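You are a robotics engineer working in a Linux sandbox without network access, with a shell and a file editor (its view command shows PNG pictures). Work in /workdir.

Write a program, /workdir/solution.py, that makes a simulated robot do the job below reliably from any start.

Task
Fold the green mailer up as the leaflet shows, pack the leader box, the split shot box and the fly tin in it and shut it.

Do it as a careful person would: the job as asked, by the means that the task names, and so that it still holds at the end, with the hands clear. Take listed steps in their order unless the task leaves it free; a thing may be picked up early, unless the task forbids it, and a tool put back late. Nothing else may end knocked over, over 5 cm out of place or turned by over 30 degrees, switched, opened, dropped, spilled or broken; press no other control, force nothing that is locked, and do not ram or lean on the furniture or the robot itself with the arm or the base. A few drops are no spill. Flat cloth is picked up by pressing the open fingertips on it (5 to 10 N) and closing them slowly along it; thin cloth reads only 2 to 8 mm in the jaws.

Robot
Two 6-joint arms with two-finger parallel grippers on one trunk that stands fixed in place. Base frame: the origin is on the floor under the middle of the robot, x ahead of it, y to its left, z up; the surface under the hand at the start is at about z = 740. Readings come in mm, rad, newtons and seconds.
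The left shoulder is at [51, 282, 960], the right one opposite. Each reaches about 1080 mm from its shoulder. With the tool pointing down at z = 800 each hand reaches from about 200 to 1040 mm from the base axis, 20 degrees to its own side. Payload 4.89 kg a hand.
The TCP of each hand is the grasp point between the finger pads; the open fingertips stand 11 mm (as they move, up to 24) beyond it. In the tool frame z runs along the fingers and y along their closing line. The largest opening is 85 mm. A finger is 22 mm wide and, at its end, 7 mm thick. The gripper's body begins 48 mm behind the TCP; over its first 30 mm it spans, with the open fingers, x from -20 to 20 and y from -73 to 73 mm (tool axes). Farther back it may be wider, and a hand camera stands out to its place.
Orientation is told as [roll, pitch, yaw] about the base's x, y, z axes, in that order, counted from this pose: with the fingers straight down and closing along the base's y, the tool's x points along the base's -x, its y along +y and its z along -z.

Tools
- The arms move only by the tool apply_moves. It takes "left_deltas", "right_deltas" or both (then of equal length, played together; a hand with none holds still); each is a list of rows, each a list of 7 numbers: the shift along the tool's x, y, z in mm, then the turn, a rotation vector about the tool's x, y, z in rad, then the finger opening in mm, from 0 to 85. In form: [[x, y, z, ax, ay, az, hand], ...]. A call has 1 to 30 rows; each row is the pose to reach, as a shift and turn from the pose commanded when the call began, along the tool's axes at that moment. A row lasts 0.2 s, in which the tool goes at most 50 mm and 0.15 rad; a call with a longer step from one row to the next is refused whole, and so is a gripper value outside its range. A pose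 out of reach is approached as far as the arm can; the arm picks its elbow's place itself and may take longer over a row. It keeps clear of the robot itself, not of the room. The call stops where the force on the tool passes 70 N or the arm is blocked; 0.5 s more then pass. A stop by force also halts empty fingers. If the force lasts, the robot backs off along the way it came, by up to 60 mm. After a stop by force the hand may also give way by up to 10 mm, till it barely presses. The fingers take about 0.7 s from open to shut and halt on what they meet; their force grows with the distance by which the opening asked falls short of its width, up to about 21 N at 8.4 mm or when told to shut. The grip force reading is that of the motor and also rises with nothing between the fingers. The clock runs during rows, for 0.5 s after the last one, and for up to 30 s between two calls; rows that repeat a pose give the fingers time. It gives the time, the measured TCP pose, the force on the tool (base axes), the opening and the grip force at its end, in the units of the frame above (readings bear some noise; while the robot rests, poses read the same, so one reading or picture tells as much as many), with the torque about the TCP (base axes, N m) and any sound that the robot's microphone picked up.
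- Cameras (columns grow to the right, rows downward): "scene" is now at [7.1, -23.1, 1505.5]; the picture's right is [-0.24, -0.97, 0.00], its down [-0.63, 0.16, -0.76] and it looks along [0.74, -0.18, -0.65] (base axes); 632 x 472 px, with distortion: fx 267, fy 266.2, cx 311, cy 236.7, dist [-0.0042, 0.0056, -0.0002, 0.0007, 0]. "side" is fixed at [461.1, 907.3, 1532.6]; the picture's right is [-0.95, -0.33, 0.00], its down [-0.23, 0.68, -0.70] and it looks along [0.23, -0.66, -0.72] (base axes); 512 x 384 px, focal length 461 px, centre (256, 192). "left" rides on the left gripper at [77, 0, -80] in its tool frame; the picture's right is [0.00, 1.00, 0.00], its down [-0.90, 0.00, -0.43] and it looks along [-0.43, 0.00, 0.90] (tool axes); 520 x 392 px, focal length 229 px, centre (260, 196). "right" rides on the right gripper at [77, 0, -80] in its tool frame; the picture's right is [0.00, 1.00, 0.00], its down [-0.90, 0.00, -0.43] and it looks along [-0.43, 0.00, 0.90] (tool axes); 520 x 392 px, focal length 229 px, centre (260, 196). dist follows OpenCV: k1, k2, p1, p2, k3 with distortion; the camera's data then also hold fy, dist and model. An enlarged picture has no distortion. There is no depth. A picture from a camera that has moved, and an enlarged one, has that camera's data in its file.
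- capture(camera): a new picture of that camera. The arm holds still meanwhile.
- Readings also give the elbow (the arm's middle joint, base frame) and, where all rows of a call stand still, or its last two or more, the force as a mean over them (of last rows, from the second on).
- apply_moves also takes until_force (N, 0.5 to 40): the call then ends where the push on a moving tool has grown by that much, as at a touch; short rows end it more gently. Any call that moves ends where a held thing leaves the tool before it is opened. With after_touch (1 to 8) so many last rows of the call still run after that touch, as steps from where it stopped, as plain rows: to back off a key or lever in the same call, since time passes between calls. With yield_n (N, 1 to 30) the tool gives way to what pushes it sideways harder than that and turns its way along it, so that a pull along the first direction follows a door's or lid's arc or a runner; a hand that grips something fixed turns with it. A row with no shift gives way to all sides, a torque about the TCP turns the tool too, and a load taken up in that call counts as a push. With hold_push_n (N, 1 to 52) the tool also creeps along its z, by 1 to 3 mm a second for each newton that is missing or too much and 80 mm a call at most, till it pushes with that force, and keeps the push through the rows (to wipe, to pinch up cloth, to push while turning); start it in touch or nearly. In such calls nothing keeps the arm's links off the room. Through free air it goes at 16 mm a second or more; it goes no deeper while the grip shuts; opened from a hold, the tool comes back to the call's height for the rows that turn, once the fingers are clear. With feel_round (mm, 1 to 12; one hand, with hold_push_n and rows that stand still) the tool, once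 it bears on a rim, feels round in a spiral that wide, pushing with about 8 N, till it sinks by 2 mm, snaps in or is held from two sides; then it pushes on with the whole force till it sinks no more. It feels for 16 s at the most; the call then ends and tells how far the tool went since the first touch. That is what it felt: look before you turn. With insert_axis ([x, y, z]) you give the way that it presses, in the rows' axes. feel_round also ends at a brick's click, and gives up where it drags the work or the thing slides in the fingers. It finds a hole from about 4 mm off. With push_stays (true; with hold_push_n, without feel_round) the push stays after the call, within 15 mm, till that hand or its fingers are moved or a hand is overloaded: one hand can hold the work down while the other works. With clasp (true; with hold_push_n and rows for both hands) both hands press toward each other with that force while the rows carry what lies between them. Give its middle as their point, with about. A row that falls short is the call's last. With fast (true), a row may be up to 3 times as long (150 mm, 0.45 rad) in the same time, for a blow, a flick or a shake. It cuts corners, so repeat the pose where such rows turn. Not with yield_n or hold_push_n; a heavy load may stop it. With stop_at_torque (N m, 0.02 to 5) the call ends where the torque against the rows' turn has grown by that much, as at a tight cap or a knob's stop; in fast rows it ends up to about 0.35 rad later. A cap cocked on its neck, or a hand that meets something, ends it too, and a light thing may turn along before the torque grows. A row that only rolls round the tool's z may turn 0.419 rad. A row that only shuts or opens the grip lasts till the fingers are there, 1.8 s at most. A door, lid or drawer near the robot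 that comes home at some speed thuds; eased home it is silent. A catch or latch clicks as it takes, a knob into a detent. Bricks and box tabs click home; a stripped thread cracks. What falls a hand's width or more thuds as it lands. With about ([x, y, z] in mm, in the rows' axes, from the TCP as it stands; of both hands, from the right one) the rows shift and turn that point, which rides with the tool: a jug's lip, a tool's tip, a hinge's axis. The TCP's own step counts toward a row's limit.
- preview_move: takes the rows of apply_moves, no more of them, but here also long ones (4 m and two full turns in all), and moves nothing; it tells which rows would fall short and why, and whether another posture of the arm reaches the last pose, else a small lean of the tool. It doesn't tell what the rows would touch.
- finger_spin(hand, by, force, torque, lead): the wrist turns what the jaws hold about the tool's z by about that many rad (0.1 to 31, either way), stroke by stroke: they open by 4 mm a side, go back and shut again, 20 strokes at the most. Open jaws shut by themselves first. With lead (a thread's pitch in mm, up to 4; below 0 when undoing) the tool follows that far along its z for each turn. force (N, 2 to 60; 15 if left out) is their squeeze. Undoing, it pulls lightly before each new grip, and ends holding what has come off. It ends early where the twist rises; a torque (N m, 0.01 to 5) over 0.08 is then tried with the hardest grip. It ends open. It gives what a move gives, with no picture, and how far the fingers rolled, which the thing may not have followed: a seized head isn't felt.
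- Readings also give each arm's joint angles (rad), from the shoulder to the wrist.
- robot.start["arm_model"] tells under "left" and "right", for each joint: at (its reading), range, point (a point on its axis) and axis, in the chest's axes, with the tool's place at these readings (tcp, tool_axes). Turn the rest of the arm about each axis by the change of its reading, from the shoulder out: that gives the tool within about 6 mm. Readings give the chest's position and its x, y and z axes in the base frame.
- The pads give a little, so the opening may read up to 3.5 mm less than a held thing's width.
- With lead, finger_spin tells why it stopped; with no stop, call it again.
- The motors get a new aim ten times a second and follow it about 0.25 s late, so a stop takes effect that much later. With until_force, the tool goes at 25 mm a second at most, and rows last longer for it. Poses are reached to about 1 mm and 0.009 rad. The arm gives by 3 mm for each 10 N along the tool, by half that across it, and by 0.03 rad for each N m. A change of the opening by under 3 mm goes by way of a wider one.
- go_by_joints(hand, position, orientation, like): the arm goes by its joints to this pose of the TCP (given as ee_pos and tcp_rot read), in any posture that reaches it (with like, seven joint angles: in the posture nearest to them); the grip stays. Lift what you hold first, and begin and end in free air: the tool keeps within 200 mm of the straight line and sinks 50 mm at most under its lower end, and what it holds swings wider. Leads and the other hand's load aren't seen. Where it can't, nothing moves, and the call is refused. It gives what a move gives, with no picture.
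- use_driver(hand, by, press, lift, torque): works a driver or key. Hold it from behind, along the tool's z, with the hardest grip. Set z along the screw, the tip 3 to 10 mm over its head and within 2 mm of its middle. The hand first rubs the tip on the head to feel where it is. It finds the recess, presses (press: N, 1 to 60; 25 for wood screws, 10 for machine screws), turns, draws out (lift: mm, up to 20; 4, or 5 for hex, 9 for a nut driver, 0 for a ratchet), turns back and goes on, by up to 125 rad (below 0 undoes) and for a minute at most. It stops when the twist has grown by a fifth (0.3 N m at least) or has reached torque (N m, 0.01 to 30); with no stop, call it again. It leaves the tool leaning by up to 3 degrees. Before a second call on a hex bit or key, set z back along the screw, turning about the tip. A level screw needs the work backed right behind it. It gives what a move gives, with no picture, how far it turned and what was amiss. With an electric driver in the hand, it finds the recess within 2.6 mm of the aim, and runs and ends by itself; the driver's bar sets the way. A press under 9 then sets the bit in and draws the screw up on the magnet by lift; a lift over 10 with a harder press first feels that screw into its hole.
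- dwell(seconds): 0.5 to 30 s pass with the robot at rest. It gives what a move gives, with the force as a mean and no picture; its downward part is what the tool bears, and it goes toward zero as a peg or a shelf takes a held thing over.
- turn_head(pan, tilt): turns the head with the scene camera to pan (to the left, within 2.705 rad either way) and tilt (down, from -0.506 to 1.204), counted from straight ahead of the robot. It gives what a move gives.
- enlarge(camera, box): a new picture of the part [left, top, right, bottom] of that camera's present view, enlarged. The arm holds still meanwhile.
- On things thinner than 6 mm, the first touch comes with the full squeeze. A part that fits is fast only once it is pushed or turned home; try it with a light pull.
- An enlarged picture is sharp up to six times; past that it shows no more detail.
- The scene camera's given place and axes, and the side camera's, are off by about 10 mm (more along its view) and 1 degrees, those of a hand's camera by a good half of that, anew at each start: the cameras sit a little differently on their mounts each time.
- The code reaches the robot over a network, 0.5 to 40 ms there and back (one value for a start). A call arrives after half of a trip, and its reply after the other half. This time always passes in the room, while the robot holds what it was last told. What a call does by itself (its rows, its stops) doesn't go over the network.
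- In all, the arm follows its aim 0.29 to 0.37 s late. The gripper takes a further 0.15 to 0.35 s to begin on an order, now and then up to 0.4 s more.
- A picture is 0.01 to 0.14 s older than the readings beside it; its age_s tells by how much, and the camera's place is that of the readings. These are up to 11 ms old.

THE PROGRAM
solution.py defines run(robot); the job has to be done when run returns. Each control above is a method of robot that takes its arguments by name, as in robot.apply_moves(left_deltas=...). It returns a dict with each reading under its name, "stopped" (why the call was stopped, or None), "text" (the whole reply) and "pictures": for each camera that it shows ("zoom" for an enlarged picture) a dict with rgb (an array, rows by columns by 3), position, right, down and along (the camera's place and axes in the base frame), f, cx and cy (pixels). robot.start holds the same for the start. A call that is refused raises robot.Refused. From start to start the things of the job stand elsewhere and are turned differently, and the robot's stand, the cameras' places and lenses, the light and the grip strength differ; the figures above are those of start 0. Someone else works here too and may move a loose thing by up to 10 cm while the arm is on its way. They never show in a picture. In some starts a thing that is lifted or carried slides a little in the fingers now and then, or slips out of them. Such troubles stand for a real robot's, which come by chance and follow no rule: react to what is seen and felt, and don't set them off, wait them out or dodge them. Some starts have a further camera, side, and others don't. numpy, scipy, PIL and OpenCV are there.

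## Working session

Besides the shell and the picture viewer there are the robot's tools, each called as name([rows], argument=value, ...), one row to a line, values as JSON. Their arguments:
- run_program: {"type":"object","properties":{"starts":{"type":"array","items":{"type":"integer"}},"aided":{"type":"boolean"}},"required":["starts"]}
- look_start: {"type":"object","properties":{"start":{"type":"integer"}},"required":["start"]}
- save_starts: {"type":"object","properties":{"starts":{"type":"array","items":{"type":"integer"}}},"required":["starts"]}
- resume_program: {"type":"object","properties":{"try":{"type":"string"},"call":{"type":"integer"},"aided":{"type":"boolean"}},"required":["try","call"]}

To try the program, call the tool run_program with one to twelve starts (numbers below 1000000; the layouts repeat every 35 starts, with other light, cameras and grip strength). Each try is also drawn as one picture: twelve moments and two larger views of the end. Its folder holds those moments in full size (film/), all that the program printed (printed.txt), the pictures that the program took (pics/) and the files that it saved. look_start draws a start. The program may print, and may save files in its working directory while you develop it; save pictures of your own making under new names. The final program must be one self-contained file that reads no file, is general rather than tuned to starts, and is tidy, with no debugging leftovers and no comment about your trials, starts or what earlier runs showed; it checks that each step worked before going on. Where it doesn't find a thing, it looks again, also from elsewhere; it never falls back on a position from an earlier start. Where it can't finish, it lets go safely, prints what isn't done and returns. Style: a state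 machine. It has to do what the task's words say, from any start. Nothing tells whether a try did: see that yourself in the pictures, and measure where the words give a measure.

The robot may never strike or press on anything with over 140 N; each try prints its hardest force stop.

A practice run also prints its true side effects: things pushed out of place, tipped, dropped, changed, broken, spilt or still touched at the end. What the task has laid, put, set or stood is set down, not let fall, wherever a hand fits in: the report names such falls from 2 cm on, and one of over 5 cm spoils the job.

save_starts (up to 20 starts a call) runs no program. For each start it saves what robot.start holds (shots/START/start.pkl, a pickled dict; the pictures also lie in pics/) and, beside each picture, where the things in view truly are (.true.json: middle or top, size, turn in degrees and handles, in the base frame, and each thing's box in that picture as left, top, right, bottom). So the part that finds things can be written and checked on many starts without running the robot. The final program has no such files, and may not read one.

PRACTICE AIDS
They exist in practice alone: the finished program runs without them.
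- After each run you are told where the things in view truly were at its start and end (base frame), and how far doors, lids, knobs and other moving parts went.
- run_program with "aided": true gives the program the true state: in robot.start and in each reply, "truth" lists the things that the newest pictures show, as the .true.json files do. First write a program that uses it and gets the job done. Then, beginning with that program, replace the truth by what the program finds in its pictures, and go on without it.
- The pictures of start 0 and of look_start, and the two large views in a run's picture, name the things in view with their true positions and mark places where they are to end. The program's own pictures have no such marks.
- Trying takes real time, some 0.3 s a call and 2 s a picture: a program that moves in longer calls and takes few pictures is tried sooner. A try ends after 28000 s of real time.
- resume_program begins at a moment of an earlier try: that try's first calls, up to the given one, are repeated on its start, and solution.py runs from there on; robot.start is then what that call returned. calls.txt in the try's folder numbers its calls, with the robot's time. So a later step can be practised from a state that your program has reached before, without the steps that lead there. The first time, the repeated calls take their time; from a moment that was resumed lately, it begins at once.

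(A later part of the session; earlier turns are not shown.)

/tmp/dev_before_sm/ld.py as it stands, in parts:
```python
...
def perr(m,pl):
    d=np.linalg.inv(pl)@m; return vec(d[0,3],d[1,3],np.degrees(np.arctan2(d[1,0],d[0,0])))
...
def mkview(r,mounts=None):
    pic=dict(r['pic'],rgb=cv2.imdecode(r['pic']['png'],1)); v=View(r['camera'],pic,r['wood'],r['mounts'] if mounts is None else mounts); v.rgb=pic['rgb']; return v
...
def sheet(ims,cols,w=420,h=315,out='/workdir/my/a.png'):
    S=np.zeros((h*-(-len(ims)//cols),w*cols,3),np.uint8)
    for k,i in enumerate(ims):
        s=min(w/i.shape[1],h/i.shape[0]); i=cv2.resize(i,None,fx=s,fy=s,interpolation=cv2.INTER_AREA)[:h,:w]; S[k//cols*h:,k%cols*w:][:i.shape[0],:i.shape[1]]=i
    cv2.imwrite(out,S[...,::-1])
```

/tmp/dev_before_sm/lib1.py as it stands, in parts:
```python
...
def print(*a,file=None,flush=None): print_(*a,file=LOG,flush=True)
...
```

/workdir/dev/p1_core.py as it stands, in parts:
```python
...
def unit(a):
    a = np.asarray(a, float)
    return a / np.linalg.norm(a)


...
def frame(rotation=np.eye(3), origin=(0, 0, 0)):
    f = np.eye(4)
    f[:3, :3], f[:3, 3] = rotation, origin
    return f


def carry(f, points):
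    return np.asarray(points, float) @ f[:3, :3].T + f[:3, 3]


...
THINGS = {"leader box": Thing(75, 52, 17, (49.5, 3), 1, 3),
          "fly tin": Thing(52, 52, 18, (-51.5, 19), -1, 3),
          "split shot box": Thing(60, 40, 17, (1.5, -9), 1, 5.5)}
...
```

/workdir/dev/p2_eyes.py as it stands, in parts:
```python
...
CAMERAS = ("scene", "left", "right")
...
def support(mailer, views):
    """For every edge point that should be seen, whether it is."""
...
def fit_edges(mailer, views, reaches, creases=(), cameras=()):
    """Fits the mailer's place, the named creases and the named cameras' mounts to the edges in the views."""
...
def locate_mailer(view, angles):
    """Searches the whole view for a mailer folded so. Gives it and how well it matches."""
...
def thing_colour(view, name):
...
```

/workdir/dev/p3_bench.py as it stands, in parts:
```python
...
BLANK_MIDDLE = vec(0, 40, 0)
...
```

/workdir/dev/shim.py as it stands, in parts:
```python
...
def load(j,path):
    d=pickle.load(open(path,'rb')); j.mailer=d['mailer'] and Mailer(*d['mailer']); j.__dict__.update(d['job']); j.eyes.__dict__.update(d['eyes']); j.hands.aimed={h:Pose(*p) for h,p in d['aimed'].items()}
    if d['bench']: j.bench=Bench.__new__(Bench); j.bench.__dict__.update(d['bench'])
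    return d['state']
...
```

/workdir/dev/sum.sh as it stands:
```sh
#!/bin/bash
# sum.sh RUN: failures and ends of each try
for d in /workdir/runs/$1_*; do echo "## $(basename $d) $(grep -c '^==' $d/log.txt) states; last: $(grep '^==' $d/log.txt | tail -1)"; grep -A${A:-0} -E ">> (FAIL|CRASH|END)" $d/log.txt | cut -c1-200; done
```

run_program(starts=[106,109,111,113,117,120,121,125,126,127], aided=true)

```text
start 106: the program ran to its end; ended at 876 s after 388 calls; force stops 0; side effects: none; picture: runs/050_start106/film.png
truly, at the start (base frame, mm): green mailer middle [739.0, -25.0, 741.0], turned -82.0 degrees; leader box middle [696.0, -384.0, 748.0], turned 115.0 degrees; green mailer inside top [743.0, -24.0, 743.0], turned -82.0 degrees; split shot box middle [944.0, -184.0, 748.0], turned 8.0 degrees; fly tin middle [740.0, 278.0, 749.0], turned -171.0 degrees; green mailer left inner wall middle [710.0, 172.0, 741.0], turned to -0.0 degrees (shut 90.0, open 0.0); green mailer left wall top middle [715.0, 138.0, 741.0], turned to -0.0 degrees (shut 90.0, open 0.0); green mailer right inner wall middle [768.0, -221.0, 741.0], turned to -0.0 degrees (shut 90.0, open 0.0); green mailer right wall top middle [763.0, -188.0, 741.0], turned to -0.0 degrees (shut 90.0, open 0.0); green mailer right front ear middle [675.0, -153.0, 741.0], turned to -0.0 degrees (shut 90.0, open 0.0); green mailer left outer wall middle [720.0, 104.0, 741.0], turned to -0.0 degrees (shut 90.0, open 0.0); green mailer right outer wall middle [758.0, -153.0, 741.0], turned to -0.0 degrees (shut 90.0, open 0.0); green mailer left back ear middle [802.0, 103.0, 741.0], turned to 0.0 degrees (shut 90.0, open 0.0); green mailer left front ear middle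 [641.0, 80.0, 741.0], turned to -0.0 degrees (shut 90.0, open 0.0); green mailer left lid wing middle [885.0, 108.0, 741.0], turned to 0.0 degrees (shut 90.0, open 0.0); green mailer right back ear middle [837.0, -129.0, 741.0], turned to 0.0 degrees (shut 90.0, open 0.0)
truly, at the end (base frame, mm): green mailer middle [700.0, 3.0, 741.0], turned -88.0 degrees; leader box middle [704.0, -45.0, 751.0], turned -177.0 degrees; green mailer inside top [704.0, 3.0, 743.0], turned -88.0 degrees; split shot box middle [691.0, 3.0, 751.0], turned 1.0 degrees; fly tin middle [717.0, 54.0, 752.0], turned 161.0 degrees
truly, parts that move: green mailer left inner wall turns from 90 (shut) to 0 (open) degrees: -0 at the start, -0.1 to 107.2 on the way, 90.1 at the end; green mailer left wall top turns from 90 (shut) to 0 (open) degrees: -0 at the start, -3 to 92.8 on the way, 89.3 at the end; green mailer right inner wall turns from 90 (shut) to 0 (open) degrees: -0 at the start, -0.1 to 106.8 on the way, 87.5 at the end; green mailer right wall top turns from 90 (shut) to 0 (open) degrees: -0 at the start, -3.1 to 95.4 on the way, 91.9 at the end; green mailer right front ear turns from 90 (shut) to 0 (open) degrees: -0 at the start, -24.7 to 153.5 on the way, 89.6 at the end; green mailer left outer wall turns from 90 (shut) to 0 (open) degrees: -0 at the start, -0 to 92.1 on the way, 89.6 at the end; green mailer right outer wall turns from 90 (shut) to 0 (open) degrees: -0 at the start, -0.1 to 90.4 on the way, 89.6 at the end; green mailer left back ear turns from 90 (shut) to 0 (open) degrees: 0 at the start, -9.2 to 153.7 on the way, 89.5 at the end
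The mailer is folded, packed and shut.

start 109: the program ran to its end; ended at 550 s after 240 calls; force stops 1, the hardest at 70 N; side effects: none; picture: runs/050_start109/film.png
truly, at the start (base frame, mm): green mailer middle [675.0, 159.0, 741.0], turned -160.0 degrees; leader box middle [682.0, -210.0, 748.0], turned 10.0 degrees; green mailer inside top [676.0, 156.0, 743.0], turned -160.0 degrees; split shot box middle [580.0, -143.0, 748.0], turned -114.0 degrees; fly tin middle [709.0, 431.0, 749.0], turned 128.0 degrees; green mailer front wall middle [647.0, 237.0, 741.0], turned to 0.0 degrees (shut 90.0, open 0.0); green mailer left front ear middle [758.0, 276.0, 741.0], turned to -0.0 degrees (shut 90.0, open 0.0); green mailer right lid wing middle [627.0, -32.0, 741.0], turned to 0.0 degrees (shut 90.0, open 0.0); green mailer right front ear middle [537.0, 197.0, 741.0], turned to -0.0 degrees (shut 90.0, open 0.0); green mailer tuck flap middle [756.0, -69.0, 741.0], turned to -0.0 degrees (shut 90.0, open 0.0); green mailer left outer wall middle [797.0, 203.0, 741.0], turned to -0.0 degrees (shut 90.0, open 0.0); green mailer left wall top middle [830.0, 215.0, 741.0], turned to -0.0 degrees (shut 90.0, open 0.0); green mailer right outer wall middle [552.0, 116.0, 741.0], turned to -0.0 degrees (shut 90.0, open 0.0); green mailer lid middle [730.0, 4.0, 741.0], turned to -0.0 degrees (shut 90.0, open 0.0); green mailer left inner wall middle [862.0, 226.0, 741.0], turned to -0.0 degrees (shut 90.0, open 0.0); green mailer right back ear middle [592.0, 43.0, 741.0], turned to 0.0 degrees (shut 90.0, open 0.0)
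truly, at the end (base frame, mm): green mailer middle [640.0, 9.0, 741.0], turned -93.0 degrees; leader box middle [558.0, -372.0, 748.0], turned 0.0 degrees; green mailer inside top [644.0, 9.0, 743.0], turned -93.0 degrees; split shot box middle [829.0, -372.0, 748.0], turned -180.0 degrees; fly tin middle [709.0, 431.0, 749.0], turned 128.0 degrees; green mailer left lid wing middle [703.0, 116.0, 854.0], turned to 1.3 degrees (shut 90.0, open 0.0); green mailer right lid wing middle [692.0, -104.0, 854.0], turned to 0.0 degrees (shut 90.0, open 0.0)
truly, parts that move: green mailer front wall turns from 90 (shut) to 0 (open) degrees: 0 at the start, 0 to 144.8 on the way, 86 at the end; green mailer left front ear turns from 90 (shut) to 0 (open) degrees: -0 at the start, -23.2 to 152.9 on the way, 90.1 at the end; green mailer right lid wing turns from 90 (shut) to 0 (open) degrees: 0 at the start, 0 to 0 on the way, 0 at the end; green mailer right front ear turns from 90 (shut) to 0 (open) degrees: -0 at the start, -23.2 to 151.1 on the way, 89.3 at the end; green mailer tuck flap turns from 90 (shut) to 0 (open) degrees: -0 at the start, -0 to -0 on the way, -0 at the end; green mailer left outer wall turns from 90 (shut) to 0 (open) degrees: -0 at the start, -0 to 0.5 on the way, 0.4 at the end; green mailer left wall top turns from 90 (shut) to 0 (open) degrees: -0 at the start, -0 to 0.4 on the way, 0.1 at the end; green mailer right outer wall turns from 90 (shut) to 0 (open) degrees: -0 at the start, -0.1 to 13 on the way, 0 at the end
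Could not raise the right side: a hand was held up on its way.
Could not raise the right side: the right inner wall does not come up off the table.
Could not raise the right side: the right inner wall does not come up off the table.
Could not raise the right side: the right inner wall does not come up off the table.
Not done: raise the right side, crease the top of the right side, lock the right side, raise the left side, crease the top of the left side, lock the left side, pack the leader box, pack the fly tin, pack the split shot box, nudge a packed thing, check the packing, fold the right lid wing, fold the left lid wing, fold the tuck flap, shut the lid

start 111: the program ran to its end; ended at 924 s after 415 calls; force stops 0; side effects: none; picture: runs/050_start111/film.png
truly, at the start (base frame, mm): green mailer middle [740.0, -78.0, 741.0], turned -150.0 degrees; leader box middle [604.0, -413.0, 748.0], turned -26.0 degrees; green mailer inside top [742.0, -81.0, 743.0], turned -150.0 degrees; split shot box middle [552.0, -302.0, 748.0], turned 162.0 degrees; fly tin middle [712.0, 246.0, 749.0], turned 113.0 degrees; green mailer front wall middle [699.0, -6.0, 742.0], turned to 0.0 degrees (shut 90.0, open 0.0); green mailer right inner wall middle [567.0, -176.0, 742.0], turned to 0.0 degrees (shut 90.0, open 0.0); green mailer right wall top middle [597.0, -159.0, 742.0], turned to 0.0 degrees (shut 90.0, open 0.0); green mailer right back ear middle [678.0, -207.0, 741.0], turned to 0.0 degrees (shut 90.0, open 0.0); green mailer left front ear middle [802.0, 51.0, 742.0], turned to -0.0 degrees (shut 90.0, open 0.0); green mailer right lid wing middle [725.0, -275.0, 742.0], turned to 0.0 degrees (shut 90.0, open 0.0); green mailer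 right outer wall middle [627.0, -142.0, 742.0], turned to 0.0 degrees (shut 90.0, open 0.0); green mailer right front ear middle [598.0, -65.0, 742.0], turned to -0.0 degrees (shut 90.0, open 0.0); green mailer left outer wall middle [853.0, -14.0, 741.0], turned to -0.0 degrees (shut 90.0, open 0.0); green mailer back wall middle [781.0, -150.0, 741.0], turned to -0.0 degrees (shut 90.0, open 0.0); green mailer lid middle [821.0, -221.0, 742.0], turned to 0.0 degrees (shut 90.0, open 0.0)
truly, at the end (base frame, mm): green mailer middle [653.0, 5.0, 741.0], turned -92.0 degrees; leader box middle [655.0, -45.0, 751.0], turned -2.0 degrees; green mailer inside top [657.0, 5.0, 743.0], turned -92.0 degrees; split shot box middle [645.0, 6.0, 751.0], turned 177.0 degrees; fly tin middle [676.0, 55.0, 752.0], turned 79.0 degrees
truly, parts that move: green mailer front wall turns from 90 (shut) to 0 (open) degrees: 0 at the start, 0 to 145 on the way, 84.3 at the end; green mailer right inner wall turns from 90 (shut) to 0 (open) degrees: 0 at the start, -0.2 to 109.3 on the way, 87.4 at the end; green mailer right wall top turns from 90 (shut) to 0 (open) degrees: 0 at the start, -3 to 97.9 on the way, 91.9 at the end; green mailer right back ear turns from 90 (shut) to 0 (open) degrees: 0 at the start, -24.3 to 146.6 on the way, 89.5 at the end; green mailer left front ear turns from 90 (shut) to 0 (open) degrees: -0 at the start, -23.7 to 155.2 on the way, 89.4 at the end; green mailer right lid wing turns from 90 (shut) to 0 (open) degrees: 0 at the start, 0 to 162.9 on the way, 96.1 at the end; green mailer right outer wall turns from 90 (shut) to 0 (open) degrees: 0 at the start, -0.1 to 90.4 on the way, 89.6 at the end; green mailer right front ear turns from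 90 (shut) to 0 (open) degrees: -0 at the start, -23.7 to 153.2 on the way, 89.7 at the end
Could not lock the left side: the tab has not clicked into its slot.
The mailer is folded, packed and shut.

start 113: the program ran to its end; ended at 836 s after 371 calls; force stops 0; side effects: none; picture: runs/050_start113/film.png
truly, at the start (base frame, mm): green mailer middle [692.0, 40.0, 741.0], turned -69.0 degrees; leader box middle [747.0, -356.0, 748.0], turned -46.0 degrees; green mailer inside top [695.0, 41.0, 743.0], turned -69.0 degrees; split shot box middle [807.0, -257.0, 748.0], turned -22.0 degrees; fly tin middle [688.0, 438.0, 749.0], turned -112.0 degrees; green mailer right front ear middle [657.0, -99.0, 741.0], turned to -0.0 degrees (shut 90.0, open 0.0); green mailer left inner wall middle [621.0, 226.0, 741.0], turned to -0.0 degrees (shut 90.0, open 0.0); green mailer left wall top middle [633.0, 194.0, 741.0], turned to -0.0 degrees (shut 90.0, open 0.0); green mailer left outer wall middle [646.0, 162.0, 741.0], turned to -0.0 degrees (shut 90.0, open 0.0); green mailer left front ear middle [574.0, 121.0, 741.0], turned to -0.0 degrees (shut 90.0, open 0.0); green mailer left back ear middle [726.0, 179.0, 741.0], turned to 0.0 degrees (shut 90.0, open 0.0); green mailer front wall middle [614.0, 11.0, 741.0], turned to 0.0 degrees (shut 90.0, open 0.0); green mailer right wall top middle [750.0, -114.0, 741.0], turned to -0.0 degrees (shut 90.0, open 0.0); green mailer right inner wall middle [762.0, -146.0, 741.0], turned to -0.0 degrees (shut 90.0, open 0.0); green mailer right outer wall middle [737.0, -82.0, 741.0], turned to -0.0 degrees (shut 90.0, open 0.0); green mailer left lid wing middle [806.0, 201.0, 741.0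], turned to 0.0 degrees (shut 90.0, open 0.0)
truly, at the end (base frame, mm): green mailer middle [694.0, 16.0, 741.0], turned -86.0 degrees; leader box middle [703.0, -32.0, 751.0], turned 5.0 degrees; green mailer inside top [698.0, 16.0, 743.0], turned -86.0 degrees; split shot box middle [686.0, 15.0, 751.0], turned 5.0 degrees; fly tin middle [710.0, 68.0, 752.0], turned -130.0 degrees
truly, parts that move: green mailer right front ear turns from 90 (shut) to 0 (open) degrees: -0 at the start, -24.3 to 149.6 on the way, 89.4 at the end; green mailer left inner wall turns from 90 (shut) to 0 (open) degrees: -0 at the start, -0.1 to 108 on the way, 90.5 at the end; green mailer left wall top turns from 90 (shut) to 0 (open) degrees: -0 at the start, -2.5 to 92.2 on the way, 88.9 at the end; green mailer left outer wall turns from 90 (shut) to 0 (open) degrees: -0 at the start, -0.1 to 91.8 on the way, 89.6 at the end; green mailer left front ear turns from 90 (shut) to 0 (open) degrees: -0 at the start, -24.3 to 154.4 on the way, 89.4 at the end; green mailer left back ear turns from 90 (shut) to 0 (open) degrees: 0 at the start, -8.4 to 152.5 on the way, 89.5 at the end; green mailer front wall turns from 90 (shut) to 0 (open) degrees: 0 at the start, 0 to 145.2 on the way, 84.4 at the end; green mailer right wall top turns from 90 (shut) to 0 (open) degrees: -0 at the start, -2 to 94.2 on the way, 92 at the end
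The mailer is folded, packed and shut.

start 117: the program ran to its end; ended at 905 s after 384 calls; force stops 0; side effects: none; picture: runs/050_start117/film.png
truly, at the start (base frame, mm): green mailer middle [760.0, 53.0, 741.0], turned 56.0 degrees; leader box middle [643.0, -317.0, 748.0], turned -18.0 degrees; green mailer inside top [757.0, 55.0, 743.0], turned 56.0 degrees; split shot box middle [741.0, -194.0, 748.0], turned -128.0 degrees; fly tin middle [715.0, 374.0, 749.0], turned 127.0 degrees; green mailer right lid wing middle [685.0, 236.0, 741.0], turned to 0.0 degrees (shut 90.0, open 0.0); green mailer tuck flap middle [559.0, 188.0, 741.0], turned to -0.0 degrees (shut 90.0, open 0.0); green mailer left inner wall middle [649.0, -112.0, 741.0], turned to -0.0 degrees (shut 90.0, open 0.0); green mailer lid middle [624.0, 144.0, 741.0], turned to -0.0 degrees (shut 90.0, open 0.0); green mailer right back ear middle [758.0, 196.0, 741.0], turned to 0.0 degrees (shut 90.0, open 0.0); green mailer left wall top middle [668.0, -84.0, 741.0], turned to -0.0 degrees (shut 90.0, open 0.0); green mailer left outer wall middle [688.0, -55.0, 741.0], turned to -0.0 degrees (shut 90.0, open 0.0); green mailer back wall middle [691.0, 99.0, 741.0], turned to -0.0 degrees (shut 90.0, open 0.0); green mailer left back ear middle [627.0, 1.0, 741.0], turned to 0.0 degrees (shut 90.0, open 0.0); green mailer left front ear middle [762.0, -91.0, 741.0], turned to -0.0 degrees (shut 90.0, open 0.0); green mailer right outer wall middle [833.0, 160.0, 741.0], turned to -0.0 degrees (shut 90.0, open 0.0)
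truly, at the end (base frame, mm): green mailer middle [665.0, 12.0, 741.0], turned -87.0 degrees; leader box middle [673.0, -37.0, 751.0], turned 4.0 degrees; green mailer inside top [669.0, 12.0, 743.0], turned -87.0 degrees; split shot box middle [657.0, 14.0, 751.0], turned -177.0 degrees; fly tin middle [679.0, 65.0, 752.0], turned 110.0 degrees
truly, parts that move: green mailer right lid wing turns from 90 (shut) to 0 (open) degrees: 0 at the start, 0 to 160.9 on the way, 94.8 at the end; green mailer tuck flap turns from 90 (shut) to 0 (open) degrees: -0 at the start, -0.9 to 112.3 on the way, 88.1 at the end; green mailer left inner wall turns from 90 (shut) to 0 (open) degrees: -0 at the start, -0.3 to 109.5 on the way, 87.5 at the end; green mailer lid turns from 90 (shut) to 0 (open) degrees: -0 at the start, -3 to 91.4 on the way, 91.3 at the end; green mailer right back ear turns from 90 (shut) to 0 (open) degrees: 0 at the start, -24.3 to 148.7 on the way, 89.5 at the end; green mailer left wall top turns from 90 (shut) to 0 (open) degrees: -0 at the start, -3.3 to 94.2 on the way, 91.9 at the end; green mailer left outer wall turns from 90 (shut) to 0 (open) degrees: -0 at the start, -0.1 to 90.7 on the way, 89.6 at the end; green mailer back wall turns from 90 (shut) to 0 (open) degrees: -0 at the start, -0 to 146.9 on the way, 91.2 at the end
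The mailer is folded, packed and shut.

start 120: the program ran to its end; ended at 180 s after 77 calls; force stops 0; side effects: none; picture: runs/050_start120/film.png
truly, at the start (base frame, mm): green mailer middle [666.0, -58.0, 741.0], turned -102.0 degrees; leader box middle [815.0, -301.0, 748.0], turned 52.0 degrees; green mailer inside top [670.0, -59.0, 743.0], turned -102.0 degrees; split shot box middle [925.0, -334.0, 748.0], turned -27.0 degrees; fly tin middle [710.0, 382.0, 749.0], turned -134.0 degrees; green mailer right inner wall middle [626.0, -253.0, 741.0], turned to -0.0 degrees (shut 90.0, open 0.0); green mailer right wall top middle [633.0, -220.0, 741.0], turned to -0.0 degrees (shut 90.0, open 0.0); green mailer right outer wall middle [640.0, -186.0, 741.0], turned to -0.0 degrees (shut 90.0, open 0.0); green mailer left front ear middle [610.0, 73.0, 741.0], turned to -0.0 degrees (shut 90.0, open 0.0); green mailer right front ear middle [562.0, -157.0, 741.0], turned to -0.0 degrees (shut 90.0, open 0.0); green mailer right back ear middle [722.0, -190.0, 741.0], turned to 0.0 degrees (shut 90.0, open 0.0); green mailer left inner wall middle [706.0, 137.0, 741.0], turned to -0.0 degrees (shut 90.0, open 0.0); green mailer left wall top middle [699.0, 103.0, 741.0], turned to -0.0 degrees (shut 90.0, open 0.0); green mailer left outer wall middle [692.0, 69.0, 741.0], turned to -0.0 degrees (shut 90.0, open 0.0); green mailer front wall middle [585.0, -42.0, 741.0], turned to 0.0 degrees (shut 90.0, open 0.0); green mailer right lid wing middle [805.0, -199.0, 741.0], turned to 0.0 degrees (shut 90.0, open 0.0)
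truly, at the end (base frame, mm): green mailer middle [666.0, -58.0, 741.0], turned -102.0 degrees; leader box middle [815.0, -301.0, 748.0], turned 52.0 degrees; green mailer inside top [670.0, -59.0, 743.0], turned -102.0 degrees; split shot box middle [907.0, -351.0, 748.0], turned -50.0 degrees; fly tin middle [710.0, 382.0, 749.0], turned -134.0 degrees; green mailer right inner wall middle [626.0, -253.0, 741.0], turned to -0.0 degrees (shut 90.0, open 0.0)
truly, parts that move: green mailer right inner wall turns from 90 (shut) to 0 (open) degrees: -0 at the start, -0 to -0 on the way, -0 at the end; green mailer right wall top turns from 90 (shut) to 0 (open) degrees: -0 at the start, -0 to -0 on the way, -0 at the end; green mailer right outer wall turns from 90 (shut) to 0 (open) degrees: -0 at the start, -0 to -0 on the way, -0 at the end; green mailer left front ear turns from 90 (shut) to 0 (open) degrees: -0 at the start, -0 to -0 on the way, -0 at the end; green mailer right front ear turns from 90 (shut) to 0 (open) degrees: -0 at the start, -0 to -0 on the way, -0 at the end; green mailer right back ear turns from 90 (shut) to 0 (open) degrees: 0 at the start, 0 to 0 on the way, 0 at the end; green mailer left inner wall turns from 90 (shut) to 0 (open) degrees: -0 at the start, -0 to -0 on the way, -0 at the end; green mailer left wall top turns from 90 (shut) to 0 (open) degrees: -0 at the start, -0 to -0 on the way, -0 at the end
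Could not move a thing out of the way: the leader box is not in the fingers.
Could not move a thing out of the way: the leader box is not in the fingers.
Could not move a thing out of the way: the leader box is not in the fingers.
Could not move a thing out of the way: the leader box is not where it was seen.
Not done: move a thing out of the way, slide the blank into place, calibrate the cameras, check where the blank lies, raise the front wall, raise the back wall, fold the right ears in, fold the left ears in, straighten the walls, raise the right side, crease the top of the right side, lock the right side, raise the left side, crease the top of the left side, lock the left side, pack the leader box, pack the fly tin, pack the split shot box, nudge a packed thing, check the packing, fold the right lid wing, fold the left lid wing, fold the tuck flap, shut the lid

start 121: the program ran to its end; ended at 855 s after 373 calls; force stops 0; side effects: none; picture: runs/050_start121/film.png
truly, at the start (base frame, mm): green mailer middle [701.0, -79.0, 741.0], turned -95.0 degrees; leader box middle [863.0, -352.0, 748.0], turned 107.0 degrees; green mailer inside top [705.0, -79.0, 743.0], turned -95.0 degrees; split shot box middle [573.0, -371.0, 748.0], turned -164.0 degrees; fly tin middle [615.0, 174.0, 749.0], turned -50.0 degrees; green mailer right inner wall middle [682.0, -276.0, 741.0], turned to -0.0 degrees (shut 90.0, open 0.0); green mailer right wall top middle [685.0, -243.0, 741.0], turned to -0.0 degrees (shut 90.0, open 0.0); green mailer right front ear middle [608.0, -188.0, 741.0], turned to -0.0 degrees (shut 90.0, open 0.0); green mailer right outer wall middle [688.0, -208.0, 741.0], turned to -0.0 degrees (shut 90.0,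 open 0.0); green mailer left inner wall middle [720.0, 119.0, 741.0], turned to -0.0 degrees (shut 90.0, open 0.0); green mailer left wall top middle [716.0, 86.0, 741.0], turned to -0.0 degrees (shut 90.0, open 0.0); green mailer left front ear middle [631.0, 46.0, 741.0], turned to -0.0 degrees (shut 90.0, open 0.0); green mailer left outer wall middle [713.0, 51.0, 741.0], turned to -0.0 degrees (shut 90.0, open 0.0); green mailer right back ear middle [771.0, -203.0, 741.0], turned to 0.0 degrees (shut 90.0, open 0.0); green mailer left back ear middle [793.0, 31.0, 741.0], turned to 0.0 degrees (shut 90.0, open 0.0); green mailer front wall middle [618.0, -71.0, 741.0], turned to 0.0 degrees (shut 90.0, open 0.0)
truly, at the end (base frame, mm): green mailer middle [656.0, 4.0, 741.0], turned -87.0 degrees; leader box middle [661.0, -44.0, 751.0], turned -176.0 degrees; green mailer inside top [660.0, 4.0, 743.0], turned -87.0 degrees; split shot box middle [647.0, 3.0, 751.0], turned -176.0 degrees; fly tin middle [675.0, 57.0, 752.0], turned -65.0 degrees
truly, parts that move: green mailer right inner wall turns from 90 (shut) to 0 (open) degrees: -0 at the start, -0.2 to 103.5 on the way, 85.6 at the end; green mailer right wall top turns from 90 (shut) to 0 (open) degrees: -0 at the start, -2.9 to 96.4 on the way, 93.7 at the end; green mailer right front ear turns from 90 (shut) to 0 (open) degrees: -0 at the start, -23.6 to 151 on the way, 89.4 at the end; green mailer right outer wall turns from 90 (shut) to 0 (open) degrees: -0 at the start, -0.1 to 90.5 on the way, 89.6 at the end; green mailer left inner wall turns from 90 (shut) to 0 (open) degrees: -0 at the start, -0.1 to 106.8 on the way, 89.5 at the end; green mailer left wall top turns from 90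 (shut) to 0 (open) degrees: -0 at the start, -3.1 to 94 on the way, 89.9 at the end; green mailer left front ear turns from 90 (shut) to 0 (open) degrees: -0 at the start, -23.6 to 153.9 on the way, 89.4 at the end; green mailer left outer wall turns from 90 (shut) to 0 (open) degrees: -0 at the start, -0.1 to 91.6 on the way, 89.6 at the end
The mailer is folded, packed and shut.

start 125: the program ran to its end; ended at 873 s after 388 calls; force stops 0; side effects: none; picture: runs/050_start125/film.png
truly, at the start (base frame, mm): green mailer middle [659.0, -28.0, 741.0], turned -104.0 degrees; leader box middle [701.0, -481.0, 748.0], turned -141.0 degrees; green mailer inside top [663.0, -29.0, 743.0], turned -104.0 degrees; split shot box middle [759.0, -265.0, 748.0], turned -18.0 degrees; fly tin middle [783.0, 213.0, 749.0], turned 15.0 degrees; green mailer right inner wall middle [613.0, -222.0, 741.0], turned to -0.0 degrees (shut 90.0, open 0.0); green mailer left front ear middle [607.0, 105.0, 741.0], turned to -0.0 degrees (shut 90.0, open 0.0); green mailer left outer wall middle [689.0, 98.0, 741.0], turned to -0.0 degrees (shut 90.0, open 0.0); green mailer left wall top middle [698.0, 132.0, 741.0], turned to -0.0 degrees (shut 90.0, open 0.0); green mailer right wall top middle [621.0, -189.0, 741.0], turned to -0.0 degrees (shut 90.0, open 0.0); green mailer left inner wall middle [706.0, 165.0, 741.0], turned to -0.0 degrees (shut 90.0, open 0.0); green mailer front wall middle [579.0, -9.0, 741.0], turned to 0.0 degrees (shut 90.0, open 0.0); green mailer right outer wall middle [629.0, -155.0, 741.0], turned to -0.0 degrees (shut 90.0, open 0.0); green mailer left back ear middle [766.0, 67.0, 741.0], turned to 0.0 degrees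 (shut 90.0, open 0.0); green mailer right back ear middle [711.0, -162.0, 741.0], turned to 0.0 degrees (shut 90.0, open 0.0); green mailer right front ear middle [552.0, -123.0, 741.0], turned to -0.0 degrees (shut 90.0, open 0.0)
truly, at the end (base frame, mm): green mailer middle [652.0, 1.0, 741.0], turned -87.0 degrees; leader box middle [658.0, -46.0, 751.0], turned -176.0 degrees; green mailer inside top [656.0, 1.0, 743.0], turned -87.0 degrees; split shot box middle [644.0, 1.0, 751.0], turned 3.0 degrees; fly tin middle [669.0, 52.0, 752.0], turned 0.0 degrees
truly, parts that move: green mailer right inner wall turns from 90 (shut) to 0 (open) degrees: -0 at the start, -0.2 to 109.6 on the way, 85.9 at the end; green mailer left front ear turns from 90 (shut) to 0 (open) degrees: -0 at the start, -23.2 to 154.3 on the way, 89.4 at the end; green mailer left outer wall turns from 90 (shut) to 0 (open) degrees: -0 at the start, -0.1 to 91.4 on the way, 89.6 at the end; green mailer left wall top turns from 90 (shut) to 0 (open) degrees: -0 at the start, -2.5 to 93.3 on the way, 90.8 at the end; green mailer right wall top turns from 90 (shut) to 0 (open) degrees: -0 at the start, -3.1 to 95.8 on the way, 93.4 at the end; green mailer left inner wall turns from 90 (shut) to 0 (open) degrees: -0 at the start, -0.2 to 109.4 on the way, 88.5 at the end; green mailer front wall turns from 90 (shut) to 0 (open) degrees: 0 at the start, 0 to 144.8 on the way, 84.8 at the end; green mailer right outer wall turns from 90 (shut) to 0 (open) degrees: -0 at the start, -0.1 to 91 on the way, 89.6 at the end
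The mailer is folded, packed and shut.

start 126: the program ran to its end; ended at 888 s after 394 calls; force stops 0; side effects: none; picture: runs/050_start126/film.png
truly, at the start (base frame, mm): green mailer middle [758.0, -212.0, 741.0], turned -65.0 degrees; leader box middle [578.0, -313.0, 748.0], turned 80.0 degrees; green mailer inside top [761.0, -210.0, 743.0], turned -65.0 degrees; split shot box middle [736.0, -455.0, 748.0], turned 26.0 degrees; fly tin middle [630.0, 77.0, 749.0], turned 23.0 degrees; green mailer left inner wall middle [675.0, -31.0, 741.0], turned to -0.0 degrees (shut 90.0, open 0.0); green mailer left wall top middle [689.0, -62.0, 741.0], turned to -0.0 degrees (shut 90.0, open 0.0); green mailer left front ear middle [635.0, -139.0, 741.0], turned to -0.0 degrees (shut 90.0, open 0.0); green mailer left outer wall middle [703.0, -94.0, 741.0], turned to -0.0 degrees (shut 90.0, open 0.0); green mailer left back ear middle [783.0, -71.0, 741.0], turned to 0.0 degrees (shut 90.0, open 0.0); green mailer front wall middle [683.0, -246.0, 741.0], turned to 0.0 degrees (shut 90.0, open 0.0); green mailer left lid wing middle [861.0, -43.0, 741.0], turned to 0.0 degrees (shut 90.0, open 0.0); green mailer right front ear middle [733.0, -353.0, 741.0], turned to -0.0 degrees (shut 90.0, open 0.0); green mailer back wall middle [833.0, -177.0, 741.0], turned to -0.0 degrees (shut 90.0, open 0.0)
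truly, at the end (base frame, mm): green mailer middle [660.0, -2.0, 741.0], turned -90.0 degrees; leader box middle [664.0, -52.0, 751.0], turned -179.0 degrees; green mailer inside top [664.0, -2.0, 743.0], turned -90.0 degrees; split shot box middle [653.0, -2.0, 751.0], turned 0.0 degrees; fly tin middle [681.0, 47.0, 752.0], turned 10.0 degrees
truly, parts that move: green mailer left inner wall turns from 90 (shut) to 0 (open) degrees: -0 at the start, -0.1 to 109.4 on the way, 91.2 at the end; green mailer left wall top turns from 90 (shut) to 0 (open) degrees: -0 at the start, -2.1 to 93.8 on the way, 88.1 at the end; green mailer left front ear turns from 90 (shut) to 0 (open) degrees: -0 at the start, -22.6 to 155.3 on the way, 89.4 at the end; green mailer left outer wall turns from 90 (shut) to 0 (open) degrees: -0 at the start, -0.1 to 91.5 on the way, 89.6 at the end; green mailer left back ear turns from 90 (shut) to 0 (open) degrees: 0 at the start, -11.2 to 151.6 on the way, 89.5 at the end; green mailer front wall turns from 90 (shut) to 0 (open) degrees: 0 at the start, 0 to 144.6 on the way, 84.7 at the end; green mailer left lid wing turns from 90 (shut) to 0 (open) degrees: 0 at the start, -1.4 to 160.8 on the way, 94.7 at the end; green mailer right front ear turns from 90 (shut) to 0 (open) degrees: -0 at the start, -22.6 to 154.1 on the way, 89.4 at the end
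The mailer is folded, packed and shut.

start 127: the program ran to its end; ended at 896 s after 387 calls; force stops 2, the hardest at 70 N; side effects: none; picture: runs/050_start127/film.png
truly, at the start (base frame, mm): green mailer middle [826.0, -21.0, 741.0], turned 58.0 degrees; leader box middle [650.0, -374.0, 748.0], turned 104.0 degrees; green mailer inside top [823.0, -19.0, 743.0], turned 58.0 degrees; split shot box middle [848.0, -363.0, 748.0], turned -115.0 degrees; fly tin middle [874.0, 404.0, 749.0], turned 45.0 degrees; green mailer tuck flap middle [621.0, 107.0, 741.0], turned to -0.0 degrees (shut 90.0, open 0.0); green mailer left inner wall middle [722.0, -190.0, 741.0], turned to -0.0 degrees (shut 90.0, open 0.0); green mailer lid middle [687.0, 66.0, 741.0], turned to -0.0 degrees (shut 90.0, open 0.0); green mailer left wall top middle [740.0, -161.0, 741.0], turned to -0.0 degrees (shut 90.0, open 0.0); green mailer right lid wing middle [745.0, 159.0, 741.0], turned to 0.0 degrees (shut 90.0, open 0.0); green mailer left lid wing middle [629.0, -28.0, 741.0], turned to 0.0 degrees (shut 90.0, open 0.0); green mailer left outer wall middle [758.0, -132.0, 741.0], turned to -0.0 degrees (shut 90.0, open 0.0); green mailer left back ear middle [695.0, -78.0, 741.0], turned to 0.0 degrees (shut 90.0, open 0.0); green mailer back wall middle [756.0, 23.0, 741.0], turned to -0.0 degrees (shut 90.0, open 0.0); green mailer left front ear middle [834.0, -164.0, 741.0], turned to -0.0 degrees (shut 90.0, open 0.0); green mailer right back ear middle [819.0, 122.0, 741.0], turned to 0.0 degrees (shut 90.0, open 0.0)
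truly, at the end (base frame, mm): green mailer middle [701.0, 10.0, 741.0], turned -86.0 degrees; green mailer inside top [705.0, 10.0, 743.0], turned -86.0 degrees; split shot box middle [695.0, 9.0, 751.0], turned 4.0 degrees; fly tin middle [716.0, 63.0, 752.0], turned 30.0 degrees
truly, parts that move: green mailer tuck flap turns from 90 (shut) to 0 (open) degrees: -0 at the start, -0 to 112.6 on the way, 88.1 at the end; green mailer left inner wall turns from 90 (shut) to 0 (open) degrees: -0 at the start, -0.1 to 108.9 on the way, 90.2 at the end; green mailer lid turns from 90 (shut) to 0 (open) degrees: -0 at the start, -3.2 to 91.4 on the way, 91.4 at the end; green mailer left wall top turns from 90 (shut) to 0 (open) degrees: -0 at the start, -2.7 to 92.3 on the way, 89.1 at the end; green mailer right lid wing turns from 90 (shut) to 0 (open) degrees: 0 at the start, 0 to 154.5 on the way, 91.2 at the end; green mailer left lid wing turns from 90 (shut) to 0 (open) degrees: 0 at the start, 0 to 163.4 on the way, 96.2 at the end; green mailer left outer wall turns from 90 (shut) to 0 (open) degrees: -0 at the start, -0 to 92.1 on the way, 89.6 at the end; green mailer left back ear turns from 90 (shut) to 0 (open) degrees: 0 at the start, -8.6 to 151.8 on the way, 89.5 at the end
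Could not raise the front wall: a hand was held up on its way.
Could not raise the front wall: a hand was held up on its way.
The mailer is folded, packed and shut.
```

```bash
cd /workdir; dev/sum.sh 050
```

```text
## 050_start106 31 states; last: == take the hands away call 387
>> END 875.7
## 050_start109 18 states; last: == raise the right side call 221
>> FAIL raise the right side : a hand was held up on its way
--
>> FAIL raise the right side : the right inner wall does not come up off the table
--
>> FAIL raise the right side : the right inner wall does not come up off the table
--
>> FAIL raise the right side : the right inner wall does not come up off the table
--
>> END 550.2
## 050_start111 32 states; last: == take the hands away call 414
>> FAIL lock the left side : the tab has not clicked into its slot
--
>> END 924.1
## 050_start113 29 states; last: == take the hands away call 370
>> END 836.5
## 050_start117 31 states; last: == take the hands away call 383
>> END 904.6
## 050_start120 9 states; last: == survey the table call 71
>> FAIL move a thing out of the way : the leader box is not in the fingers
--
>> FAIL move a thing out of the way : the leader box is not in the fingers
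--
>> FAIL move a thing out of the way : the leader box is not in the fingers
--
>> FAIL move a thing out of the way : the leader box is not where it was seen
--
>> END 179.9
## 050_start121 29 states; last: == take the hands away call 372
>> END 854.7
## 050_start125 31 states; last: == take the hands away call 387
>> END 872.5
## 050_start126 31 states; last: == take the hands away call 393
>> END 888.1
## 050_start127 33 states; last: == take the hands away call 386
>> FAIL raise the front wall : a hand was held up on its way
--
>> FAIL raise the front wall : a hand was held up on its way
--
>> END 895.6
```

```bash
cd /workdir; echo --120; grep ">>" runs/050_start120/log.txt | cut -c1-150 | head -12; echo --109; sed -n '/== raise the right side/,$p' runs/050_start109/log.txt | cut -c1-150 | grep -v "g85 | *$" | head -42
```

```text
--120
>>  survey [ 640.  -69. -103.] [ 15.9 -23.1  -1. ] l[-26.2  18.9  -2. ] f[24.1  1.  -0. ] s[-26.6 -24.8  -1. ] goal [694.   0.] 8
>>  close lea 160 92 [ 60.3 -13.8   0. ]
>>  close lea 160 135 [  77.3 -147.7  -78. ]
>>  close lea 160 51 [  27.1 -138.7  -80. ]
>>  close lea 160 9 [  36.2 -140.5  -78. ]
>>  close lea 70 1 [  37.  -139.9  -78. ]
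>> FAIL move a thing out of the way : the leader box is not in the fingers
>>  survey [ 640.  -69. -103.] [ 16.1 -23.3  -0.6] l[-26.2  18.9  -2. ] f[24.1  1.  -0. ] s[-26.2 -26.3  -3. ] goal [694.   0.] 8
>>  close lea 160 94 [ 61.5 -15.4   0. ]
>>  close lea 160 133 [  66.5 -148.5  -84. ]
>>  close lea 160 53 [  14.3 -138.5  -84. ]
>>  close lea 160 12 [  26.2 -140.7  -82. ]
--109
== raise the right side call 160
 161 t390 L(-35,1,14.4)g0 R(248,-21,8.4)g0 | B=87 lid=2
 162 t391 L(-34,2,3.6)g0 fL(-3,-9,28) | 
 163 t393 R(240,-22,0.9)g0 fR(7,-0,0) | 
 164 t396 R(233,-21,30.9)g0 fR(9,-2,3) | riw=14 rwt=13
 165 t398 R(201,-21,58.7)g0 fR(3,-0,7) | riw=62 rwt=8
 166 t400 R(251,-22,26.7)g0 | riw=27 rwt=0
 167 t404 R(247,-1,47.4)g30 | 
 168 t406 R(202,-2,19.4)g30 | 
 169 t407 R(193,-1,27.6)g3 | M=(639,10,-92,0) riw=40 rwt=4 stopped in row 3 (left hand): the force on the tool passed its limit at 70 N (the readings
>> FAIL raise the right side : a hand was held up on its way
 170 t413 L(-41,-4,239.6)g0 R(244,-16,241.1)g15 | M=(637,10,-93,0) riw=28
 171 t416 L(-178,-73,239.9)g85 R(182,-66,240.7)g85 | rwt=1
>>  saw 0.92 [637.   9. -93.] [0.5 0.  0.5] rwt=13/1 riw=13/28
== raise the right side call 174
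 175 t420 L(-35,2,11.8)g0 R(247,-20,7.8)g0 | 
 176 t421 L(-35,3,3.6)g0 fL(-5,-7,30) | 
 177 t423 R(237,-20,1.4)g0 | 
 178 t424 R(234,-21,1.3)g0 | 
 179 t425 R(232,-21,2.7)g0 fR(7,-2,3) | riw=30
 180 t428 R(221,-21,30.2)g0 | riw=37 row=6 rwt=4
 181 t431 R(191,-21,56.6)g0 fR(2,-1,0) | riw=56 row=12 rwt=10
 182 t432 R(243,-21,27.7)g0 | riw=28 row=0 rwt=0
 183 t435 R(232,-20,3.1)g0 fR(9,-0,5) | riw=30
 184 t436 R(232,-20,3.6)g0 fR(11,-1,6) | 
 185 t439 R(221,-21,30.1)g0 | riw=38 row=6 rwt=4
 186 t441 R(192,-21,56.4)g0 fR(2,-1,1) | riw=55 row=12 rwt=10
 187 t443 R(242,-21,27.1)g0 | riw=28 row=0 rwt=0
 188 t445 R(232,-21,2.7)g0 fR(10,-4,5) | riw=30
 189 t446 R(231,-20,3.7)g0 fR(11,-1,6) | 
 190 t447 R(231,-20,3.8)g0 fR(14,-2,7) | 
 191 t450 R(219,-20,29.4)g0 | riw=38 row=6 rwt=4
 192 t453 R(191,-21,56.6)g0 | riw=54 row=13 rwt=10
 193 t454 R(243,-20,27.0)g0 | riw=28 row=0 rwt=0
>> FAIL raise the right side : the right inner wall does not come up off the table
 194 t459 L(-41,-3,239.3)g0 R(243,-21,240.7)g0 | 
>>  saw 0.92 [638.   9. -93.] [-0.2 -0.   0.3]
== raise the right side call 198
 199 t465 L(-36,1,13.0)g0 R(248,-19,7.4)g0 | 
 200 t466 L(-35,3,3.5)g0 fL(-2,-9,30) | 
 201 t468 R(238,-20,1.5)g0 | 
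 202 t469 R(233,-21,1.2)g0 | 
```

```bash
cd /workdir && echo --127; sed -n '/== raise the front/,/== raise the back/p' runs/050_start127/log.txt | cut -c1-150 | grep -v "g85 | *$" | head -24; echo --111; sed -n '/== lock the left/,/== pack/p' runs/050_start111/log.txt | cut -c1-130 | grep -E "g(9|10|24) |,6[4-9]\.[0-9]\)g0"
```

```text
--127
== raise the front wall call 52
 53 t107 L(-24,-135,9.1)g0 R(-10,24,17.0)g70 | 
 54 t109 R(-11,20,6.7)g77 fR(2,-2,27) | 
 55 t111 L(-24,-125,0.4)g0 fL(1,-6,0) | 
 56 t112 L(-24,-128,0.1)g0 fR(-0,2,7) | M=(681,9,-90,0) stopped in row 3 (right hand): the force on the tool passed its limit at 70 N (the reading
>> FAIL raise the front wall : a hand was held up on its way
 57 t117 L(-25,-128,149.4)g0 R(-11,51,134.6)g85 |  right hand out of reach, approached as far as the arm can: row 13 (row 13: joint 3 at its 
== check where the blank lies call 57
>>  saw 0.92 [681.   9. -89.] [0.2 0.4 0.1]
== raise the front wall call 61
 62 t124 L(-24,-133,11.5)g0 R(-10,17,16.0)g70 | 
 63 t126 R(-10,18,7.0)g76 fR(0,-4,27) | 
 64 t128 L(-24,-125,1.0)g0 fL(-1,-8,3) | 
 65 t128 L(-23,-127,0.6)g0 fR(-1,2,3) | M=(684,9,-90,0) stopped in row 2 (right hand): the force on the tool passed its limit at 70 N (the reading
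>> FAIL raise the front wall : a hand was held up on its way
 66 t132 L(-22,-126,135.6)g0 R(-10,49,127.4)g84 |  right hand out of reach, approached as far as the arm can: row 12 (row 12: joint 3 at its 
== check where the blank lies call 66
 67 t136 L(-182,-75,240.6)g85 R(181,-72,241.4)g84 | 
>>  saw 0.92 [685.   9. -90.] [0.2 0.4 0.2]
== raise the front wall call 70
 71 t140 L(-24,-133,8.7)g0 R(-9,21,17.4)g70 | 
 72 t142 R(-9,19,7.0)g76 fR(0,-5,28) | 
 73 t144 L(-26,-125,1.2)g0 fL(-1,-7,2) | 
 74 t145 L(-26,-125,1.1)g0 fL(-1,-11,5) | M=(686,9,-90,0)
--111
 249 t573 L(-95,-3,25.8)g10 fL(0,-1,-11) | lbe=90 lfe=90 liw=111 lwt=69
 250 t574 L(-95,-2,26.8)g10 fL(-2,-0,-11) | 
 251 t576 L(-95,-2,22.6)g10 fL(-6,-5,7) fR(5,2,31) | 
 253 t582 L(-93,-3,87.5)g24 | M=(648,2,-92,0) liw=109
 255 t588 L(-95,-10,67.4)g0 fL(-4,-8,26) | 
 275 t624 L(-95,-0,24.6)g9 fL(1,1,-9) | lbe=90 lfe=90 liw=111 lwt=69
 276 t625 L(-95,-0,26.0)g9 fL(2,0,-11) | 
 277 t626 L(-95,-0,23.2)g9 fL(-3,-1,8) | 
 279 t632 L(-94,-1,85.7)g24 fR(3,-3,32) | liw=106 lwt=74
 281 t637 L(-93,-10,65.6)g0 fL(0,-6,20) | liw=88 lwt=91 heard: click
```

```bash
cd /workdir && cat > dev/e8.py <<'E'
import sys; sys.path.insert(0,'/workdir/dev')
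from ld import *
R=[pickle.load(open(f,'rb')) for f in sorted(glob.glob('/workdir/runs/050_start120/v*.pkl'))[:4]]
ims=[]
for r in R[1:3]:
    v=mkview(r); print(r['camera'],np.round(r['wood'],2).tolist(),R[0]['wood'].round(2).tolist(),perr(r['mounts'][r['camera']],np.eye(4)))
    ims+=[v.rgb,np.uint8(np.dstack([thing_colour(v,n) for n in THINGS]))*255]
sheet(ims,2)
E
python3 dev/e8.py
```

```text
right [0.28999999165534973, -0.5299999713897705] [0.2800000011920929, -0.5199999809265137] [0. 0. 0.]
right [0.28999999165534973, -0.5299999713897705] [0.2800000011920929, -0.5199999809265137] [-3.4 15.  -0.4]
```

View /workdir/my/a.png

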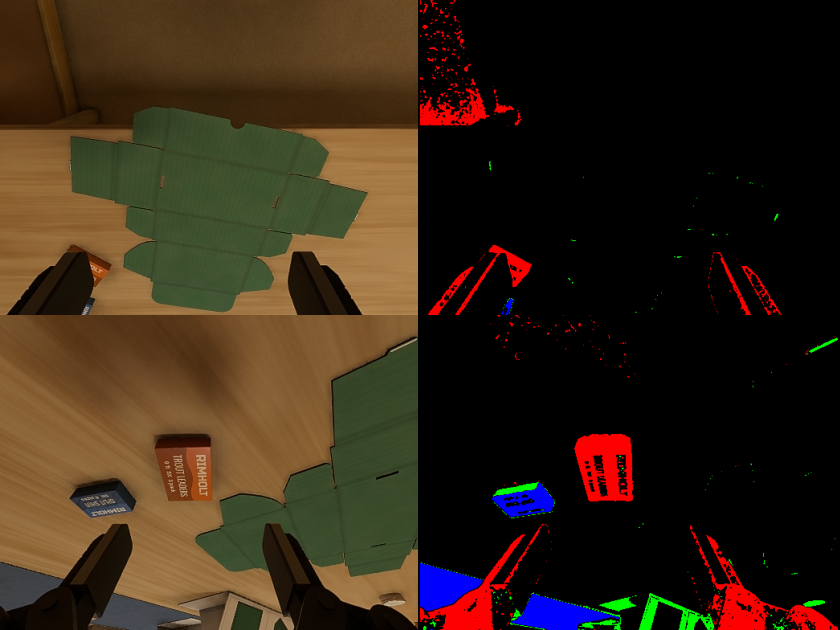

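```bash
cd /workdir && cat > dev/e9.py <<'E'
import sys; sys.path.insert(0,'/workdir/dev')
from ld import *
def six(m): return np.r_[m[:3,3],np.degrees(cv2.Rodrigues(m[:3,:3])[0].ravel())]
for d in sorted(glob.glob('/workdir/runs/050_*')+glob.glob('/workdir/runs/042_*')):
    R=[pickle.load(open(f,'rb')) for f in sorted(glob.glob(d+'/v*.pkl'))[:2]]; pl=R[0]['pl']
    M={c:np.eye(4) for c in CAMERAS}; s,h=[mkview(r,M) for r in R]
    a=fit_edges(locate_mailer(s,{})[0],[s],(15,8,4,3))
    b,k=locate_mailer(h,{}); b=fit_edges(b,[h],(15,8,4,3))
    old=fit_edges(a,[s,h],(30,20,12,8,5,3,3),cameras=('scene',h.camera)); so=support(old,[s,h]).mean()
    M.update({c:np.eye(4) for c in CAMERAS})
    ra,rb=[unit(carry(np.linalg.inv(s.pose)@m.place,BLANK_MIDDLE)) for m in (a,b)]
    M['scene']=frame(cv2.Rodrigues(np.cross(ra,rb))[0])
    new=fit_edges(b,[s,h],(15,12,8,5,3,3),cameras=('scene',h.camera))
    print(d[-8:],'scene',perr(a.place,pl),'hand',f'{k:.2f}',perr(b.place,pl),'old',perr(old.place,pl),f'{so:.2f}','new',perr(new.place,pl),f'{support(new,[s,h]).mean():.2f}')
E
python3 dev/e9.py
```

```text
start102 scene [20.4 -7.9 -0.2] hand 0.90 [-1.8 -6.9 -0.4] old [10.1  2.3 -0.1] 0.83 new [6.7 3.2 0.1] 0.83
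_start37 scene [-1.  -0.1  1. ] hand 0.74 [-9.9  0.4 -0.2] old [-3.7 -5.7  0.3] 0.87 new [-5.2 -5.8  0.2] 0.87
_start73 scene [-14.2 -31.4   0.4] hand 0.88 [-4.5 -2.6 -0.6] old [-1.5 -6.1 -0.2] 0.92 new [-2.5 -3.3 -0.4] 0.92
_start75 scene [-1.5 -4.8  0.4] hand 0.93 [-2.2 -0.1  0. ] old [-5.7  2.  -0. ] 0.70 new [-5.4  2.2 -0. ] 0.70
_start77 scene [36.1 17.4 -0.9] hand 0.94 [-4.  -2.6 -0.4] old [ 6.3  4.4 -0.3] 0.94 new [ 4.8  3.6 -0.3] 0.93
_start79 scene [-9.5 33.8  0.5] hand 0.93 [ 3.1 -0.7  0.2] old [0.  3.1 0.3] 0.86 new [1.9 2.1 0.2] 0.87
_start80 scene [21.4 17.4  0.4] hand 0.96 [-7.6  1.7  0.2] old [-6.2  1.5  0.2] 0.94 new [-7.4  0.5  0.2] 0.95
_start84 scene [-5.3 -0.5  0.4] hand 0.96 [-0.9 -6.6  0.1] old [-2.  -7.9  0.3] 0.83 new [-1.2 -8.   0.2] 0.83
_start87 scene [-12.7  17.6  -0.5] hand 0.93 [-4.4  1.4 -0.5] old [-3.8  6.2 -0.2] 0.83 new [-4.   5.  -0.1] 0.83
_start89 scene [18.4  0.1  1. ] hand 0.93 [10.8 -1.7  0.3] old [ 8.2 -0.5  0.5] 0.88 new [ 7.5 -0.2  0.6] 0.88
start106 scene [15.3  4.5  0.8] hand 0.94 [-2.   8.3  0.2] old [ 1.1 -2.4  0.7] 0.89 new [-1.6 -2.   0.9] 0.89
start109 scene [20.1 17.6 -1.2] hand 0.90 [ 6.4 -7.3 -0.4] old [ 2.7  3.5 -0.6] 0.89 new [ 1.6 -0.7 -0.2] 0.90
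start111 scene [-6.6 -3.6 -0.4] hand 0.94 [-3.8 -6.1 -0.2] old [-9.7 -2.7 -0.2] 0.88 new [-9.6 -2.9 -0.2] 0.88
start113 scene [-15.2  -4.2  -0.7] hand 0.92 [ 7.9  0.7 -0.1] old [ 0.4 -3.5 -0.4] 0.88 new [ 4.  -4.1 -0.7] 0.88
start117 scene [  2.2 -24.1   0.1] hand 0.82 [-0.3 -3.3 -0.3] old [ 1.1 -8.4  0. ] 0.86 new [ 2.1 -6.7  0.2] 0.86
start120 scene [ 28.5 -44.    0. ] hand 0.93 [ 5.1 11.5  0.6] old [ 16.4 -23.3  -0.6] 0.21 new [5.9 3.3 0.3] 0.77
start121 scene [ 0.5 26.9 -0.1] hand 0.96 [ 1.6 -6.2 -0.2] old [-0.8 -0.9 -0.3] 0.89 new [-0.5 -2.2 -0.3] 0.89
start125 scene [13.4  6.8  0.8] hand 0.96 [-4.4  1.7  0.6] old [-1.2  2.3  0.6] 0.91 new [-4.2  1.7  0.8] 0.91
start126 scene [-38.6 -30.6  -0.5] hand 0.97 [-5.6  5.  -0.9] old [-0.4 10.3 -0.3] 0.79 new [ 1.6 11.4 -0.3] 0.81
start127 scene [-26.6   1.6  -0.9] hand 0.90 [-5.9 -3.7  0.6] old [-11.2   1.6  -0. ] 0.87 new [-8.8  2.5  0.2] 0.87
```

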